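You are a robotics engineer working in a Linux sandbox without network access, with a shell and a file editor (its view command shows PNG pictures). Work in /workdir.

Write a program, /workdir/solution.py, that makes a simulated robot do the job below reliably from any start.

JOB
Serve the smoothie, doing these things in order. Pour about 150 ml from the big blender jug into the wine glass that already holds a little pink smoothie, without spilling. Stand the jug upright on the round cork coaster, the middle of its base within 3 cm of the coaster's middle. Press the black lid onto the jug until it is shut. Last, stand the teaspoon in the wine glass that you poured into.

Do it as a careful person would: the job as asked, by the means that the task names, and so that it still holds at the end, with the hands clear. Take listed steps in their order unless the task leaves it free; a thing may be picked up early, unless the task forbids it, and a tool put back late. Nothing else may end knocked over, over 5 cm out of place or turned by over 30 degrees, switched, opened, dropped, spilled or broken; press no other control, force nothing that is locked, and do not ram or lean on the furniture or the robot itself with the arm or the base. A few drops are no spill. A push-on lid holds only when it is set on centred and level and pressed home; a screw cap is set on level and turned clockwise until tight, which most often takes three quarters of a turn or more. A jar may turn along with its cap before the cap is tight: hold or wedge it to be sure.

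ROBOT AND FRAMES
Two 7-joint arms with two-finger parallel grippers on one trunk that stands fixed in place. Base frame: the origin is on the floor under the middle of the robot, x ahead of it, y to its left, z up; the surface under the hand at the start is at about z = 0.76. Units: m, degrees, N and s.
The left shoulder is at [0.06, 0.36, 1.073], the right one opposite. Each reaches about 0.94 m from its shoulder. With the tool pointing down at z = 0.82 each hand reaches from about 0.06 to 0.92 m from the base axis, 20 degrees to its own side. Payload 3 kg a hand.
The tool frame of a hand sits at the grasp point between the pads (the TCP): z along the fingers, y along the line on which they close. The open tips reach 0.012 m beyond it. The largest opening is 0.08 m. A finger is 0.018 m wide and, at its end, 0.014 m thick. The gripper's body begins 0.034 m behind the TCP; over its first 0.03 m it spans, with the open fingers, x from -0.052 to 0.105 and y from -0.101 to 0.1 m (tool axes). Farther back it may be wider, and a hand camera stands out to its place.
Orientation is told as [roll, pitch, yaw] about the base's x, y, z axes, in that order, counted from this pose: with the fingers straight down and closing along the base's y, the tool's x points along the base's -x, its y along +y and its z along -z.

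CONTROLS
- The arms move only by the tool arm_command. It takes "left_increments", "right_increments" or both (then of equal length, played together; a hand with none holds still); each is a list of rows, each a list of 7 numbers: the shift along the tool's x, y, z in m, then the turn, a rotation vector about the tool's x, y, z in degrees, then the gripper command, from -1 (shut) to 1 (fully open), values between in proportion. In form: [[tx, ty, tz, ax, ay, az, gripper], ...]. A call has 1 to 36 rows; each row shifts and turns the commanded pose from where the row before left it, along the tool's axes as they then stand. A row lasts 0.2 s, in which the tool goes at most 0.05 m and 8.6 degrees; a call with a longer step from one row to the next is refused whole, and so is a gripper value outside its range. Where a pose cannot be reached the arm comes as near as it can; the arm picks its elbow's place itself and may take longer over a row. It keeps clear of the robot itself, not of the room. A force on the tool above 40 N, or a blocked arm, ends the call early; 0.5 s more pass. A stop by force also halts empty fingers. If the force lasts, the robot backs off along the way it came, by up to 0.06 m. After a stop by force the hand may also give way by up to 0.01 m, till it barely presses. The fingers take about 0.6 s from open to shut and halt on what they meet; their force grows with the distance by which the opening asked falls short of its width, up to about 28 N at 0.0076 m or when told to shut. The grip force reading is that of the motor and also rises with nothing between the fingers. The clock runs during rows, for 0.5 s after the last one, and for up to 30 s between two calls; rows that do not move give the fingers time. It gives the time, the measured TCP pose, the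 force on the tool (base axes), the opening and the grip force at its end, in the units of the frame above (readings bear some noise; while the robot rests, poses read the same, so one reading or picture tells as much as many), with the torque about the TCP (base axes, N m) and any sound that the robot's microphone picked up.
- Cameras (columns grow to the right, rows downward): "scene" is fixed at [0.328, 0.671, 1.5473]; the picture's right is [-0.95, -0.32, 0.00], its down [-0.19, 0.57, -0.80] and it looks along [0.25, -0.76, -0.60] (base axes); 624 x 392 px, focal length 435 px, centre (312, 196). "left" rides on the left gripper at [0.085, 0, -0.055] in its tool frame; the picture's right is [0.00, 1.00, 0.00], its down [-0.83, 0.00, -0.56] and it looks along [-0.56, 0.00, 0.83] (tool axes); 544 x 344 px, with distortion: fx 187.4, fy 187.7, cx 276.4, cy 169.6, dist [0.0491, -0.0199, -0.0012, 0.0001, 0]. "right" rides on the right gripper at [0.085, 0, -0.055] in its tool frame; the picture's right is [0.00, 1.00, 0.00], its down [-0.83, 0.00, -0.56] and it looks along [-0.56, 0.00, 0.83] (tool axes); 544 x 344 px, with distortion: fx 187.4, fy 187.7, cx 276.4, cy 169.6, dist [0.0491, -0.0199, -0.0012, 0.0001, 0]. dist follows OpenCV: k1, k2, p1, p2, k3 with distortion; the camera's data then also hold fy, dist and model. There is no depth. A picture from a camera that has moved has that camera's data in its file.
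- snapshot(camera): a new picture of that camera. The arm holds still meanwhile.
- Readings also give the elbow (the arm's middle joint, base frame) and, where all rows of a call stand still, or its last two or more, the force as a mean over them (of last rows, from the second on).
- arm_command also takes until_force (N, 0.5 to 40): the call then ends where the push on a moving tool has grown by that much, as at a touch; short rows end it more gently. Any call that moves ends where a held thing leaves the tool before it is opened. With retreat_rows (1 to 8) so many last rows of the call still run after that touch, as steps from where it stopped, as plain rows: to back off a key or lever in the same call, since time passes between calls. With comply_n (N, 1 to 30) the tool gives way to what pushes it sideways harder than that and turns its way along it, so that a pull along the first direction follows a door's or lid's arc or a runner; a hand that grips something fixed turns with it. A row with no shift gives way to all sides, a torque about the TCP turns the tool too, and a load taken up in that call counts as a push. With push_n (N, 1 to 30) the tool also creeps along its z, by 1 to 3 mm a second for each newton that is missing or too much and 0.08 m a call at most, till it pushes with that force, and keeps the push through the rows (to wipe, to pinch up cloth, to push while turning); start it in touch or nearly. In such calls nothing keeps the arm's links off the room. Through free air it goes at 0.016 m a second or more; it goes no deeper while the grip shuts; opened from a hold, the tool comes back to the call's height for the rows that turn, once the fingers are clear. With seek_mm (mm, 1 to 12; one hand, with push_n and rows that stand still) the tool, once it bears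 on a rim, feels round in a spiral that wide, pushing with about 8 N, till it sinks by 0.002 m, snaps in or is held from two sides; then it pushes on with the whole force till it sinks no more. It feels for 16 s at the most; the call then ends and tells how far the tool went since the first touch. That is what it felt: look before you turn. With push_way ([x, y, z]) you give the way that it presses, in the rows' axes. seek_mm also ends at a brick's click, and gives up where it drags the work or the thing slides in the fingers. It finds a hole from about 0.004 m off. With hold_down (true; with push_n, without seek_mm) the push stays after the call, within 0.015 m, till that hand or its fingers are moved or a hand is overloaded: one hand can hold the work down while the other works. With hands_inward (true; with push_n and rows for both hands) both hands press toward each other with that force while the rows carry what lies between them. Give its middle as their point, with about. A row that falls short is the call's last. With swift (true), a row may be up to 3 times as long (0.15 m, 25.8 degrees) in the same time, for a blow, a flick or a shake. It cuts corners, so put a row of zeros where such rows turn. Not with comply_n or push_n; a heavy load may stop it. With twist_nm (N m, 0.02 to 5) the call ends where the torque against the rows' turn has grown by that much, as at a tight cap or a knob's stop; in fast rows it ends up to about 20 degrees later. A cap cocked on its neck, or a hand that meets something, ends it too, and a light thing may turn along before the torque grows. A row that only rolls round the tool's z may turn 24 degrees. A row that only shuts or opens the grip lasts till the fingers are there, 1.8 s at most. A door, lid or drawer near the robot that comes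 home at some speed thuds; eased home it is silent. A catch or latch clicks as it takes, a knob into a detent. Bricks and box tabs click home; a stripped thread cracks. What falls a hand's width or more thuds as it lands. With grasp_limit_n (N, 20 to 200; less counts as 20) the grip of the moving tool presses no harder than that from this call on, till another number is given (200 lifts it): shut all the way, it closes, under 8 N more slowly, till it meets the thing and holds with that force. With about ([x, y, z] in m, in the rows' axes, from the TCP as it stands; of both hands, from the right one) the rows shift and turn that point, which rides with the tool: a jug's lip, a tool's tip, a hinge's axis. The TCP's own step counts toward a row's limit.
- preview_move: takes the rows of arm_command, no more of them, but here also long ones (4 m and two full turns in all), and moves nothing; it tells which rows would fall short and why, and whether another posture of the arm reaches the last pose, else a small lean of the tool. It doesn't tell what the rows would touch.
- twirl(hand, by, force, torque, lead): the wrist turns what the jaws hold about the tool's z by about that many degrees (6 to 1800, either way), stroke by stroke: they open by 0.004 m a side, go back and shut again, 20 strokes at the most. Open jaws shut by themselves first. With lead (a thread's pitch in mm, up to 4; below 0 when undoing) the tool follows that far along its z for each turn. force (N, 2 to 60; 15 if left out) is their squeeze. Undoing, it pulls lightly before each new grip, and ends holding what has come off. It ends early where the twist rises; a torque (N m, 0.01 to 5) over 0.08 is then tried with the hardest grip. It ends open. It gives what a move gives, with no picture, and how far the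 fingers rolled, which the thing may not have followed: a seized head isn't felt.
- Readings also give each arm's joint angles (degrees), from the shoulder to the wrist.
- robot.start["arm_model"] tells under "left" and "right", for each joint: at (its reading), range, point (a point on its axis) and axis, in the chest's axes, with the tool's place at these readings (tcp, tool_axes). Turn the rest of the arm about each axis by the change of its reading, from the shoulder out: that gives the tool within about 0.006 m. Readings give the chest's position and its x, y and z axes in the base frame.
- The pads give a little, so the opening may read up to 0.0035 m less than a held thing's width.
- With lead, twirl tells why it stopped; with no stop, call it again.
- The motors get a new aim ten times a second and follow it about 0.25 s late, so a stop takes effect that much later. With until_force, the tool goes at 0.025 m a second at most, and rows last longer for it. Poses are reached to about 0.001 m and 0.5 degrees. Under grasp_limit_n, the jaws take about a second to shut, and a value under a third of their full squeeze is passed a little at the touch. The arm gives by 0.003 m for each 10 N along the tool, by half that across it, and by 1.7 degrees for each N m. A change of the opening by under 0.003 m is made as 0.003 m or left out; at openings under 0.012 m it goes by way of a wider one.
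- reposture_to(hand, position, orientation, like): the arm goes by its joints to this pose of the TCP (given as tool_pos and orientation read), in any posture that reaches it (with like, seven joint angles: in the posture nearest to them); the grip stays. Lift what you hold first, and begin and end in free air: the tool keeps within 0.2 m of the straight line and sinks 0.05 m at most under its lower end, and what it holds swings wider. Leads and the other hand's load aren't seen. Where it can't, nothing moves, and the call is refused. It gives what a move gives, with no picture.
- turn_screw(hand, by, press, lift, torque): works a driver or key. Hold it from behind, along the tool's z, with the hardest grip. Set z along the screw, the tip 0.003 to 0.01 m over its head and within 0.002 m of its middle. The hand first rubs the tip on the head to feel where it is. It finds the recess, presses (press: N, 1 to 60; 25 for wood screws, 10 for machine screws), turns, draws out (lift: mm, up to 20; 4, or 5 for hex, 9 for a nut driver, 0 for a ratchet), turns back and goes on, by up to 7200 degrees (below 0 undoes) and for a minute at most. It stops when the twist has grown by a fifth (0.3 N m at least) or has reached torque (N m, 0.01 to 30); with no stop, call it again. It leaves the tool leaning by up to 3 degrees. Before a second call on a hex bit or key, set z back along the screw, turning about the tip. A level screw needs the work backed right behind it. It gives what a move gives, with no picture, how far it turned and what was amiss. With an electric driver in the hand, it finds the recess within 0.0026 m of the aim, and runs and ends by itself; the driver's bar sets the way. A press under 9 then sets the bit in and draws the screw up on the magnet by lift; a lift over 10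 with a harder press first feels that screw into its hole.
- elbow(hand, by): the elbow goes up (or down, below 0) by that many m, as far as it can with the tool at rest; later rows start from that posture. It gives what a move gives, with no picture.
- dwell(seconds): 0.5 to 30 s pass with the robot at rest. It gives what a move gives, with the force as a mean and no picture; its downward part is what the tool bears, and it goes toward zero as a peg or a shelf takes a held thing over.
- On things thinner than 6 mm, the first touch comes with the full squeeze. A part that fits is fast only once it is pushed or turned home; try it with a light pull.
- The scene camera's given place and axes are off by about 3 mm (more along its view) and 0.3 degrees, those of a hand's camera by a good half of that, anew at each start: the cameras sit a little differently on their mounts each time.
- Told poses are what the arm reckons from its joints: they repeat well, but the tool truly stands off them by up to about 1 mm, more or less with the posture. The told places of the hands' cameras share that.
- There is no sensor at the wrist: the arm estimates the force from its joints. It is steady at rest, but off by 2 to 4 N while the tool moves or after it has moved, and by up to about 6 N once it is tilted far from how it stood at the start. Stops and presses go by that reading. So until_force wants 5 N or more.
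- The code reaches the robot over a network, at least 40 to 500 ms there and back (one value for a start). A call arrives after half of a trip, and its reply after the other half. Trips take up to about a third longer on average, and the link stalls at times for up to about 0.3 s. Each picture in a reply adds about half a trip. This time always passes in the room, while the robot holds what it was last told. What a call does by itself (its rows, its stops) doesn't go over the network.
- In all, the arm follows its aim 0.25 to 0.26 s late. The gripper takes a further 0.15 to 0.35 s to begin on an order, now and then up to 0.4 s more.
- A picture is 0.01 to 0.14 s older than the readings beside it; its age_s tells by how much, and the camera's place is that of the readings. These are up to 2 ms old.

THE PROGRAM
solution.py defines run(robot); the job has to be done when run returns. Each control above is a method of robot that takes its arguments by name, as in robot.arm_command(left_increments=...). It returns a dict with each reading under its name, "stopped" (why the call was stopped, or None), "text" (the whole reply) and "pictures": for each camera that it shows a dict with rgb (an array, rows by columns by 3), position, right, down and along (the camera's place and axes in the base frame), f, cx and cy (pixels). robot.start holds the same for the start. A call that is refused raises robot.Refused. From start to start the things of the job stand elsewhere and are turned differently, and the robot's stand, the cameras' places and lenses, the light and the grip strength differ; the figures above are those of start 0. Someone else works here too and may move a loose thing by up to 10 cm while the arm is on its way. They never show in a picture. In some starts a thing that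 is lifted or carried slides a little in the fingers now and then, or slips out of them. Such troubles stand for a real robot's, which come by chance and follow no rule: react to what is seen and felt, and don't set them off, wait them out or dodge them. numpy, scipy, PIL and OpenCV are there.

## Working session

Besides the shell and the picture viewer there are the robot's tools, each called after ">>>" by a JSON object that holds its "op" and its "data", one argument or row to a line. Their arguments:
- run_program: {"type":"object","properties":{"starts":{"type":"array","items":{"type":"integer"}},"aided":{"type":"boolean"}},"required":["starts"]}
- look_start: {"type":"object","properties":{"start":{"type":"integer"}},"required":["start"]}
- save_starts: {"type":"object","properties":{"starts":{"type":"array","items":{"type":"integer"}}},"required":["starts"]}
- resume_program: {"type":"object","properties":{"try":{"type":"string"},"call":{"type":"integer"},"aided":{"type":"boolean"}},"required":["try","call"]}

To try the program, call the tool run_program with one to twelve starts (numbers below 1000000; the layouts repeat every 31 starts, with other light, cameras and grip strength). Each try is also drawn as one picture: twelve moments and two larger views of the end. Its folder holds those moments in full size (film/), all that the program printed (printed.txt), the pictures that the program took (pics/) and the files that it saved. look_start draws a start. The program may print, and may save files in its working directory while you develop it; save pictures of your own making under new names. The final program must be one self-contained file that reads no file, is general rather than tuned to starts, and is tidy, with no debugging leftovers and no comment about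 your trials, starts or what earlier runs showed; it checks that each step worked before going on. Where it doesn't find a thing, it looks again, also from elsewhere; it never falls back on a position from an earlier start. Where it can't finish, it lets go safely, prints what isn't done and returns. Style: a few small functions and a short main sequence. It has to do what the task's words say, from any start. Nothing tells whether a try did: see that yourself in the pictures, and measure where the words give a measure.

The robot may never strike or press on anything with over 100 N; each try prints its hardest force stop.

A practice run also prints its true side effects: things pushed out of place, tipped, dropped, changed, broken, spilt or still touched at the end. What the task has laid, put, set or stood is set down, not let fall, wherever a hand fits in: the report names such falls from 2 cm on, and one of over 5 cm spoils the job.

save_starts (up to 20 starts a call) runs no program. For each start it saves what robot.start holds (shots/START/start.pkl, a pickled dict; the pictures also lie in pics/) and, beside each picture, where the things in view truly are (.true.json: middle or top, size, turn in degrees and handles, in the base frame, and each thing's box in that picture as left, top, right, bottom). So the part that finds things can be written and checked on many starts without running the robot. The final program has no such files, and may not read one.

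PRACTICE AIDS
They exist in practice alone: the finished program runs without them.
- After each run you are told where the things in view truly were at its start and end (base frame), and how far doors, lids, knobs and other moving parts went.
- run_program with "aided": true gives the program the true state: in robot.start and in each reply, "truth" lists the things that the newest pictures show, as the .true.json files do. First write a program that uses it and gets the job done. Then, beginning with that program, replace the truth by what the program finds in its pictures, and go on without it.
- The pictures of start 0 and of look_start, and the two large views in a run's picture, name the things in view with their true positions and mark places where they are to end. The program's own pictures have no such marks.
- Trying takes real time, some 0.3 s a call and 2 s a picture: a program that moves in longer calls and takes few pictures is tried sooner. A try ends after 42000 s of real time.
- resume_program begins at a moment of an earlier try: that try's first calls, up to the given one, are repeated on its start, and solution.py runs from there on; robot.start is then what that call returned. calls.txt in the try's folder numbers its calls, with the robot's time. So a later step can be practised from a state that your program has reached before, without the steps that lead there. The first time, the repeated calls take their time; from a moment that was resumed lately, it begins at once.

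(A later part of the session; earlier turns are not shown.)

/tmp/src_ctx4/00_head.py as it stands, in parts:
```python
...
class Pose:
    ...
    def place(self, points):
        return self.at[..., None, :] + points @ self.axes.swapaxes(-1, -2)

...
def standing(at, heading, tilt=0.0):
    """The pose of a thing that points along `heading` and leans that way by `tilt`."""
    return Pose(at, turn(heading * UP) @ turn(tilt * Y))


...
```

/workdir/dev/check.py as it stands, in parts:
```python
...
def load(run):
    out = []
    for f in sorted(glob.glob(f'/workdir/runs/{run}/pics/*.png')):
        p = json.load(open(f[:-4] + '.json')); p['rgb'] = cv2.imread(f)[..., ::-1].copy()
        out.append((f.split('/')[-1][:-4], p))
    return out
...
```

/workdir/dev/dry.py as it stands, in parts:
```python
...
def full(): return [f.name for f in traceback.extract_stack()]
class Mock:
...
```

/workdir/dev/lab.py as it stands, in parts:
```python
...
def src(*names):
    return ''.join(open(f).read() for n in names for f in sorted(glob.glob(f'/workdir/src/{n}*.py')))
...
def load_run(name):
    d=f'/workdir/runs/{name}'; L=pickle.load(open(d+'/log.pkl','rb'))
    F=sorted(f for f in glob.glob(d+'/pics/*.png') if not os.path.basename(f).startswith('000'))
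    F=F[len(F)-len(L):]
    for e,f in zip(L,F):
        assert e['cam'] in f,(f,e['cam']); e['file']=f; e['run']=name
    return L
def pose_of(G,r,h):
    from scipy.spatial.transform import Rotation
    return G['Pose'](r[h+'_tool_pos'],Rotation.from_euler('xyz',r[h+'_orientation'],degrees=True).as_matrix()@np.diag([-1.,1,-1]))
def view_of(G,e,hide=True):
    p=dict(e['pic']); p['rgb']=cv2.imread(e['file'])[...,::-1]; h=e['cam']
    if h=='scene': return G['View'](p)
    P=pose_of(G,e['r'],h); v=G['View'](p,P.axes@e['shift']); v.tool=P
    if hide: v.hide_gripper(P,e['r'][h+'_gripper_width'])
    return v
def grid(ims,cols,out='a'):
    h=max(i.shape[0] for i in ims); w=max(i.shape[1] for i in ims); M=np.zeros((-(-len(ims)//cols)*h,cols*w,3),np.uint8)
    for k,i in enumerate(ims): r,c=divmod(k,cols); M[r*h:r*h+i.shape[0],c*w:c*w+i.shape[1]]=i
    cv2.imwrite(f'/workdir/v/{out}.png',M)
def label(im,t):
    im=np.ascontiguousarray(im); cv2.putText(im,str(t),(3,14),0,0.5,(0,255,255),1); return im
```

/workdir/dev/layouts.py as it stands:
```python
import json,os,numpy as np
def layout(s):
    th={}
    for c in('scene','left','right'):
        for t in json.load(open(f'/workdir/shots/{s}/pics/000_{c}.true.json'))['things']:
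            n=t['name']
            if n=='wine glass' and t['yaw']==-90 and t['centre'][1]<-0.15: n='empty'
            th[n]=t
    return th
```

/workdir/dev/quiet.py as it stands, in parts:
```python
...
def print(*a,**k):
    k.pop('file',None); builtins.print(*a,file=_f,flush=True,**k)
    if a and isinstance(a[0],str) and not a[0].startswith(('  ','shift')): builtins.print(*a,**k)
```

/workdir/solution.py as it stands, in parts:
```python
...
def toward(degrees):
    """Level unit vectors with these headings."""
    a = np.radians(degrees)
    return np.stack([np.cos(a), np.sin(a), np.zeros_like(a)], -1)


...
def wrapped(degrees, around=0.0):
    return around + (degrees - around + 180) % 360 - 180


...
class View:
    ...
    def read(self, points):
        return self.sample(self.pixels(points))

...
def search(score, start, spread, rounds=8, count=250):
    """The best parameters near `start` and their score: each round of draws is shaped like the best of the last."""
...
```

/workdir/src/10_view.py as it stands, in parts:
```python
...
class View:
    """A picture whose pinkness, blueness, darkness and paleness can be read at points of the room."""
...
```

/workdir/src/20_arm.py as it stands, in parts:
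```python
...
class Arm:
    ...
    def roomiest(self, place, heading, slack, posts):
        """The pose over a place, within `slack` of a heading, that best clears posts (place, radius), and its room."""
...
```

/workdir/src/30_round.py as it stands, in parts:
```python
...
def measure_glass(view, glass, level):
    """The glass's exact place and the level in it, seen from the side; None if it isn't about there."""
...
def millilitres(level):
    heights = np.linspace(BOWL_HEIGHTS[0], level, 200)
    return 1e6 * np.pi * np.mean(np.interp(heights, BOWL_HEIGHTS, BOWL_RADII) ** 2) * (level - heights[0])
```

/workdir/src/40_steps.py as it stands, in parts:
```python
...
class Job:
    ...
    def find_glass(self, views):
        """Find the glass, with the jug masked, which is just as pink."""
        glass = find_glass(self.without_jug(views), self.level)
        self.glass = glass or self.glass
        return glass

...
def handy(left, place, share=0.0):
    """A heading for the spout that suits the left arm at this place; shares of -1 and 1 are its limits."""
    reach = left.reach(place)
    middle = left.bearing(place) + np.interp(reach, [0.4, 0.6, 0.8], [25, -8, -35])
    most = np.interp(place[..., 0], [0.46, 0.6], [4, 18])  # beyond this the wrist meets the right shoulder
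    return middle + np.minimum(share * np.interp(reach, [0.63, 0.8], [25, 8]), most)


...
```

```bash
cd /workdir; cp /tmp/final_v1.py solution.py; grep -h "^shift" runs/06[456]*/full.txt; sed -n '/hand_over_spoon>take>jaws/,$p' runs/064_start312/full.txt | sed 's/attempt>stand_spoon>//' | cut -c1-190 | head -36
cat > /tmp/t_sp.py <<'EOF'
import sys; sys.path.insert(0,'/workdir/dev')
from lab import *
import re
G={}; exec(src('00','10','20','30','35','40'),G); globals().update({k:v for k,v in G.items() if not k.startswith('__')})
G['print']=lambda *a:None
ims=[]
for f in sorted(glob.glob('/workdir/runs/0[56][0-9]*/full.txt')):
    run=f.split('/')[-2]
    if not os.path.exists(f[:-8]+'log.pkl') or run<'050' or run[:3]=='064': continue
    L=pickle.load(open(f[:-8]+'log.pkl','rb')); txt=open(f).read().split('\n')
    for i,l in enumerate(txt):
        if 'take_spoon>take>jaws>command r' in l:
            n=int(l.split()[0]); p=np.array(eval(re.search(r' p (\[.*?\])',l)[1])); w=float(l.split()[-2])
            lw=[x.split()[-2] for x in txt[i:i+10] if 'hand_over_spoon>take>jaws' in x]
            e=[e for e in L if e['n']<n and e['cam']=='right'][-1]; t=[t for t in e['pic']['truth'] if t['name']=='teaspoon']
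            if not t: continue
            t=t[0]; d=toward(t['yaw']+180.); r=p-np.array(t['centre']); hd=pose_of(G,e['r'],'right').heading
            print(run,'along %.1f lat %.1f z %.4f'%(1000*r@d,1000*np.cross(d,r)[2],p[2]),'skew %.0f'%wrapped(hd-t['yaw']-180),'tilt',t.get('tilt'),'w',w,l.split()[-1],'left',lw)
EOF
OMP_NUM_THREADS=1 python3 /tmp/t_sp.py; grep -h "find_glass" runs/064_start312/full.txt
```

```text
shift left [ 0.0007 -0.0008 -0.0007]
shift right [-0.0005 -0.0009  0.0005]
shift left [-0.0015  0.0016  0.0001]
shift right [ 0.0018 -0.0005 -0.0025]
shift left [-0.0013  0.0016  0.0001]
shift right [ 0.0021 -0.0002 -0.0016]
  378 1457.3 hand_over_spoon>take>jaws>command l 1 p [0.5266, 0.0419, 1.1828] q [109, -38, -82, 126, 64, 54, 63] F [0.0, -1.5, -2.1] w 0.0084 26.5  
  379 1459.2 hand_over_spoon>let_go>jaws>command r 1 p [0.52, 0.0005, 1.1498] q [69, -11, -34, 129, 54, 35, -86] F [-0.1, 1.4, 1.9] w 0.0477 0.0  
  380 1460.7 hand_over_spoon>let_go>go>command r 4 p [0.5107, -0.0523, 1.1954] q [62, -21, -32, 132, 43, 40, -79] F [0.8, 0.4, 3.0] w 0.0477 0.1  
  381 1462.2 hand_over_spoon>go>command l 5 p [0.5267, 0.1921, 1.2435] q [84, -42, -73, 126, 52, 69, 74] F [0.4, -2.0, -3.2] w 0.0081 26.7  
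  382 1465.4 hand_over_spoon>park>come>swing r 0 p [0.3993, -0.4803, 1.2205] q [-18, -36, -1, 131, 0, 85, -39] F [1.2, 0.8, 3.5] w 0.0477 0.1  
REFUSED 383 reposture_to it found no way there; nothing moved 
REFUSED 384 reposture_to it found no way there; nothing moved 
  385 1471.0 close_in>approach>come>go>command l 20 p [0.6204, 0.13, 1.2468] q [18, 46, -20, 25, 44, 137, -4] F [-1.8, -1.6, -2.3] w 0.0081 26.8  
  386 1473.2 close_in>approach>come>go>command l 7 p [0.6677, 0.1004, 1.2494] q [4, 26, 29, 59, -12, 98, -40] F [-0.8, -0.8, -0.3] w 0.0081 26.9  
  387 1477.9 close_in>approach>come>swing l 0 p [0.668, 0.0988, 1.2502] q [64, -5, -41, 121, -15, 6, -168] F [1.9, -0.7, -0.4] w 0.0081 27.1  
  388 1480.1 close_in>approach>come>go>command l 8 p [0.862, 0.0143, 1.1863] q [34, 40, -14, 69, 20, 16, -192] F [2.1, 0.5, -0.5] w 0.0077 26.9  
  389 1481.3 close_in>approach>go>command l 3 p [0.8632, 0.0153, 1.1459] q [32, 41, -11, 72, 20, 11, -194] F [2.5, 0.0, 0.1] w 0.0077 26.8  
      find_glass fit 0.63 NO [ 0.936 -0.02   0.76 ] 0
  391 1484.2 close_in>locate>come>rise>go>command l 5 p [0.7031, 0.0831, 1.1789] q [30, 7, -6, 119, 8, -3, -187] F [2.4, 0.1, -0.9] w 0.0028 26.8  
REFUSED 392 reposture_to it found no way there; nothing moved 
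REFUSED 393 reposture_to it found no way there; nothing moved 
  394 1489.5 close_in>locate>come>go>command l 21 p [0.3388, 0.3804, 1.3184] q [31, -48, -18, 120, -13, 106, -26] F [1.2, -1.1, -0.7] w 0.0025 26.6  
  395 1490.3 close_in>locate>come>go>command l 1 p [0.3405, 0.3804, 1.3205] q [31, -48, -18, 120, -13, 106, -26] F [0.2, -1.3, -1.0] w 0.0025 27.2  
  396 1492.0 close_in>locate>come>swing l 0 p [0.3405, 0.3807, 1.3203] q [-4, -44, 0, 121, 0, 104, -14] F [-1.0, -0.9, 0.6] w 0.0025 27.0  
      find_glass fit 0.56 NO [ 0.94 -0.02  0.76] 0
  398 1496.2 close_in>locate>come>swing l 0 p [0.6197, 0.4205, 1.2497] q [-5, 1, -2, 91, 0, 88, -76] F [-0.1, -1.3, 0.1] w 0.0025 27.0  
      find_glass fit 0.31 NO [0.827 0.405 0.76 ] 0
  400 1498.6 close_in>locate>come>swing l 0 p [0.567, 0.4503, 1.261] q [-6, -7, -4, 99, 0, 88, -75] F [-2.8, 0.1, 1.2] w 0.0 20.7 STOP stopped (left hand): the held thing left the tool; the 
Trouble: the left hand was stopped (left hand): the held thing left the tool; the commanded pose is now the measured one.
  401 1500.0 attempt>free_hands>let_go>jaws>command l 1 p [0.5717, 0.448, 1.2585] q [-6, -7, -4, 99, 0, 88, -75] F [0.7, -0.7, 0.0] w 0.0601 0.1  HEARD thud
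  402 1501.3 attempt>free_hands>let_go>go>command l 4 p [0.5711, 0.4482, 1.3287] q [-6, -3, -4, 84, 0, 99, -75] F [-0.2, -1.3, -1.3] w 0.0601 0.2  
  403 1503.5 attempt>free_hands>park>come>swing l 0 p [0.3997, 0.4804, 1.2202] q [-18, -36, -1, 131, -1, 85, -39] F [0.8, -0.7, 0.6] w 0.0601 0.1  
spoon False
050_start65 along 3.0 lat 1.6 z 0.7728 skew 6 tilt 0 w 0.0053 26.9 left ['0.0093']
051_start139 along 1.7 lat 1.0 z 0.7727 skew 5 tilt 0 w 0.0054 21.8 left ['0.0094']
052_start163 along 2.9 lat 0.1 z 0.7730 skew -3 tilt 0 w 0.0 31.6 left []
052_start163 along 0.9 lat 0.4 z 0.7739 skew -22 tilt 18 w 0.0017 41.7 left ['0.0031']
052_start167 along 4.6 lat 1.4 z 0.7725 skew 1 tilt 0 w 0.0053 30.8 left ['0.0093']
052_start182 along 2.4 lat -0.6 z 0.7737 skew -12 tilt 0 w 0.0019 26.8 left ['0.0038']
053_start191 along 0.3 lat 0.6 z 0.7736 skew -10 tilt 0 w 0.0048 28.6 left []
053_start191 along 0.8 lat -0.1 z 0.7736 skew -11 tilt 0 w 0.002 27.8 left ['0.0032']
053_start206 along 0.7 lat 0.5 z 0.7724 skew 5 tilt 0 w 0.0053 23.2 left ['0.0085']
053_start208 along 0.4 lat 1.2 z 0.7733 skew 3 tilt 0 w 0.0053 29.4 left ['0.0093']
053_start211 along 7.2 lat 0.9 z 0.7736 skew -6 tilt 0 w 0.0059 32.2 left ['0.0092']
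055_start218 along 5.5 lat 1.0 z 0.7731 skew -2 tilt 0 w 0.0053 38.7 left ['0.0095']
055_start221 along 2.9 lat -1.1 z 0.7737 skew -4 tilt 0 w 0.0056 27.2 left ['0.0094']
055_start223 along 1.8 lat -1.5 z 0.7735 skew -34 tilt 0 w 0.0022 31.3 left ['0.0036']
055_start224 along 2.3 lat -0.1 z 0.7731 skew -5 tilt 0 w 0.005 42.4 left ['0.0092']
055_start226 along 2.5 lat -1.1 z 0.7725 skew -5 tilt 0 w 0.002 38.9 left ['0.0035']
058_start230 along 2.3 lat -0.3 z 0.7727 skew -6 tilt 0 w 0.0052 21.1 left ['0.0093']
058_start233 along 2.3 lat -0.4 z 0.7741 skew -1 tilt 0 w 0.0055 27.3 left ['0.0094']
058_start241 along 4.5 lat -1.3 z 0.7733 skew 4 tilt 0 w 0.0052 41.1 left ['0.0094']
058_start248 along 3.6 lat -0.3 z 0.7742 skew -5 tilt 0 w 0.0056 39.2 left ['0.0092']
065_start321 along 2.4 lat -0.5 z 0.7732 skew -4 tilt 13 w 0.0048 34.9 left ['0.0026']
065_start321 along 1.2 lat 0.8 z 0.7744 skew -6 tilt 18 w 0.005 35.4 left ['0.0026']
065_start321 along 4.4 lat -0.2 z 0.7733 skew -5 tilt 13 w 0.0053 35.1 left ['0.0091']
      find_glass fit 0.63 NO [ 0.936 -0.02   0.76 ] 0
      find_glass fit 0.56 NO [ 0.94 -0.02  0.76] 0
      find_glass fit 0.31 NO [0.827 0.405 0.76 ] 0
```

```bash
cd /workdir; cat > /tmp/t_rooms.py <<'EOF'
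import sys; sys.path.insert(0,'/workdir/dev')
from dry import *
for n in range(31):
    m=Mock(n); a=Arm.__new__(Arm); a.side='right'; a.sign=1; l=Arm.__new__(Arm); l.side='left'; l.sign=-1
    jug=standing(m.coaster.at,handy(l,m.coaster.at)); posts=[(jug.at,0.075),(jug.at-0.11*jug.axes[:,0],0.027),(m.glass.at,0.038)]+[(d[0],0.038) for d in m.decor[:2]]
    r=lambda x,f,y=0: a.roomiest(m.spoon.place(np.array([[x,y,0.0135]]))[0],m.spoon.heading+f,3,posts)[1]
    if r(0.005,0)<=0.004:
        print(n,m.spoon.at[:2].round(2),round(m.spoon.heading),*['| f%d '%f+' '.join('%.3f'%r(x,f) for x in(0.005,0.02,0.035))+' lat %.3f'%max(r(0.005,f,y) for y in(-0.02,0.02)) for f in(0,180)])
EOF
OMP_NUM_THREADS=1 python3 /tmp/t_rooms.py
cat > /tmp/t_g.py <<'EOF'
import sys; sys.path.insert(0,'/workdir/dev')
from lab import *
G={}; exec(src('00','10','20','30','35','40'),G); globals().update({k:v for k,v in G.items() if not k.startswith('__')})
G['believed']=lambda p,f,l:(p.at.round(3) if isinstance(p,Pose) else p[1].round(3),round(float(f),2))
e=[e for e in load_run('064_start312') if e['n']==390][0]; v=view_of(G,e)
for lv in(0.145,0.152,0.156,0.16,0.165): print(lv,find_glass([v],lv))
fs=sorted(glob.glob('/workdir/runs/060_start312/pics/*right.png')); lv=0.118
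for f in fs:
    p=json.load(open(f[:-4]+'.json')); p['rgb']=cv2.imread(f)[...,::-1]
    if p['along'][2]>-0.2: r=measure_glass(View(p),standing([0.937,-0.017,0.76],0),lv); lv=r[0]; print(f[-13:],r,round(millilitres(lv)))
im=[label(cv2.imread(e['file']),390)]
for run,ns in(('066_start321',(19,38)),):
    L=load_run(run); im+=[label(cv2.imread(x['file']),x['n']) for x in L if 'reach_spoon' in x['where']][:2]
im.append(cv2.resize(cv2.imread(sorted(glob.glob('/workdir/runs/066_start321/film/*'))[-2]),(544,344)))
grid(im,2)
EOF
OMP_NUM_THREADS=1 python3 /tmp/t_g.py
```

```text
2 [ 0.5  -0.15] -71 | f0 -0.021 -0.006 0.009 lat -0.020 | f180 0.020 0.020 0.020 lat 0.020
3 [ 0.45 -0.24] -99 | f0 -0.980 -0.980 0.020 lat -0.980 | f180 0.020 0.020 0.020 lat 0.020
5 [ 0.56 -0.32] -145 | f0 -0.980 -0.980 -0.980 lat -0.980 | f180 0.020 0.020 0.020 lat 0.020
6 [ 0.56 -0.4 ] 73 | f0 -0.031 -0.016 -0.005 lat -0.015 | f180 -0.031 -0.016 -0.005 lat -0.015
8 [ 0.44 -0.14] -126 | f0 -0.980 -0.980 -0.980 lat 0.020 | f180 0.020 0.020 0.020 lat 0.020
9 [ 0.52 -0.34] -154 | f0 -0.984 -0.980 -0.980 lat 0.019 | f180 0.020 0.020 0.020 lat 0.020
10 [ 0.6  -0.43] -263 | f0 -0.003 0.004 -0.006 lat 0.014 | f180 -0.003 0.004 -0.006 lat 0.014
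11 [ 0.49 -0.08] -69 | f0 0.000 0.015 0.020 lat 0.005 | f180 0.020 0.020 0.020 lat 0.020
21 [ 0.56 -0.29] -111 | f0 -0.980 -0.980 -0.980 lat -0.980 | f180 0.020 0.020 0.020 lat 0.020
23 [ 0.44 -0.25] -134 | f0 -0.980 -0.980 -0.980 lat -0.980 | f180 0.020 0.020 0.020 lat 0.020
0.145 (array([ 0.938, -0.02 ,  0.76 ]), 0.63)
0.152 (array([ 0.936, -0.02 ,  0.76 ]), 0.63)
0.156 (array([ 0.935, -0.02 ,  0.76 ]), 0.62)
0.16 (array([ 0.933, -0.019,  0.76 ]), 0.61)
0.165 (array([ 0.932, -0.017,  0.76 ]), 0.57)
159_right.png (np.float64(0.118), 0.91) 45
161_right.png (np.float64(0.118), 0.92) 45
164_right.png (np.float64(0.118), 0.92) 45
167_right.png (np.float64(0.118), 0.92) 45
171_right.png (np.float64(0.127), 0.87) 79
174_right.png (np.float64(0.143), 0.84) 146
177_right.png (np.float64(0.149), 0.84) 172
181_right.png (np.float64(0.152), 0.83) 185
```

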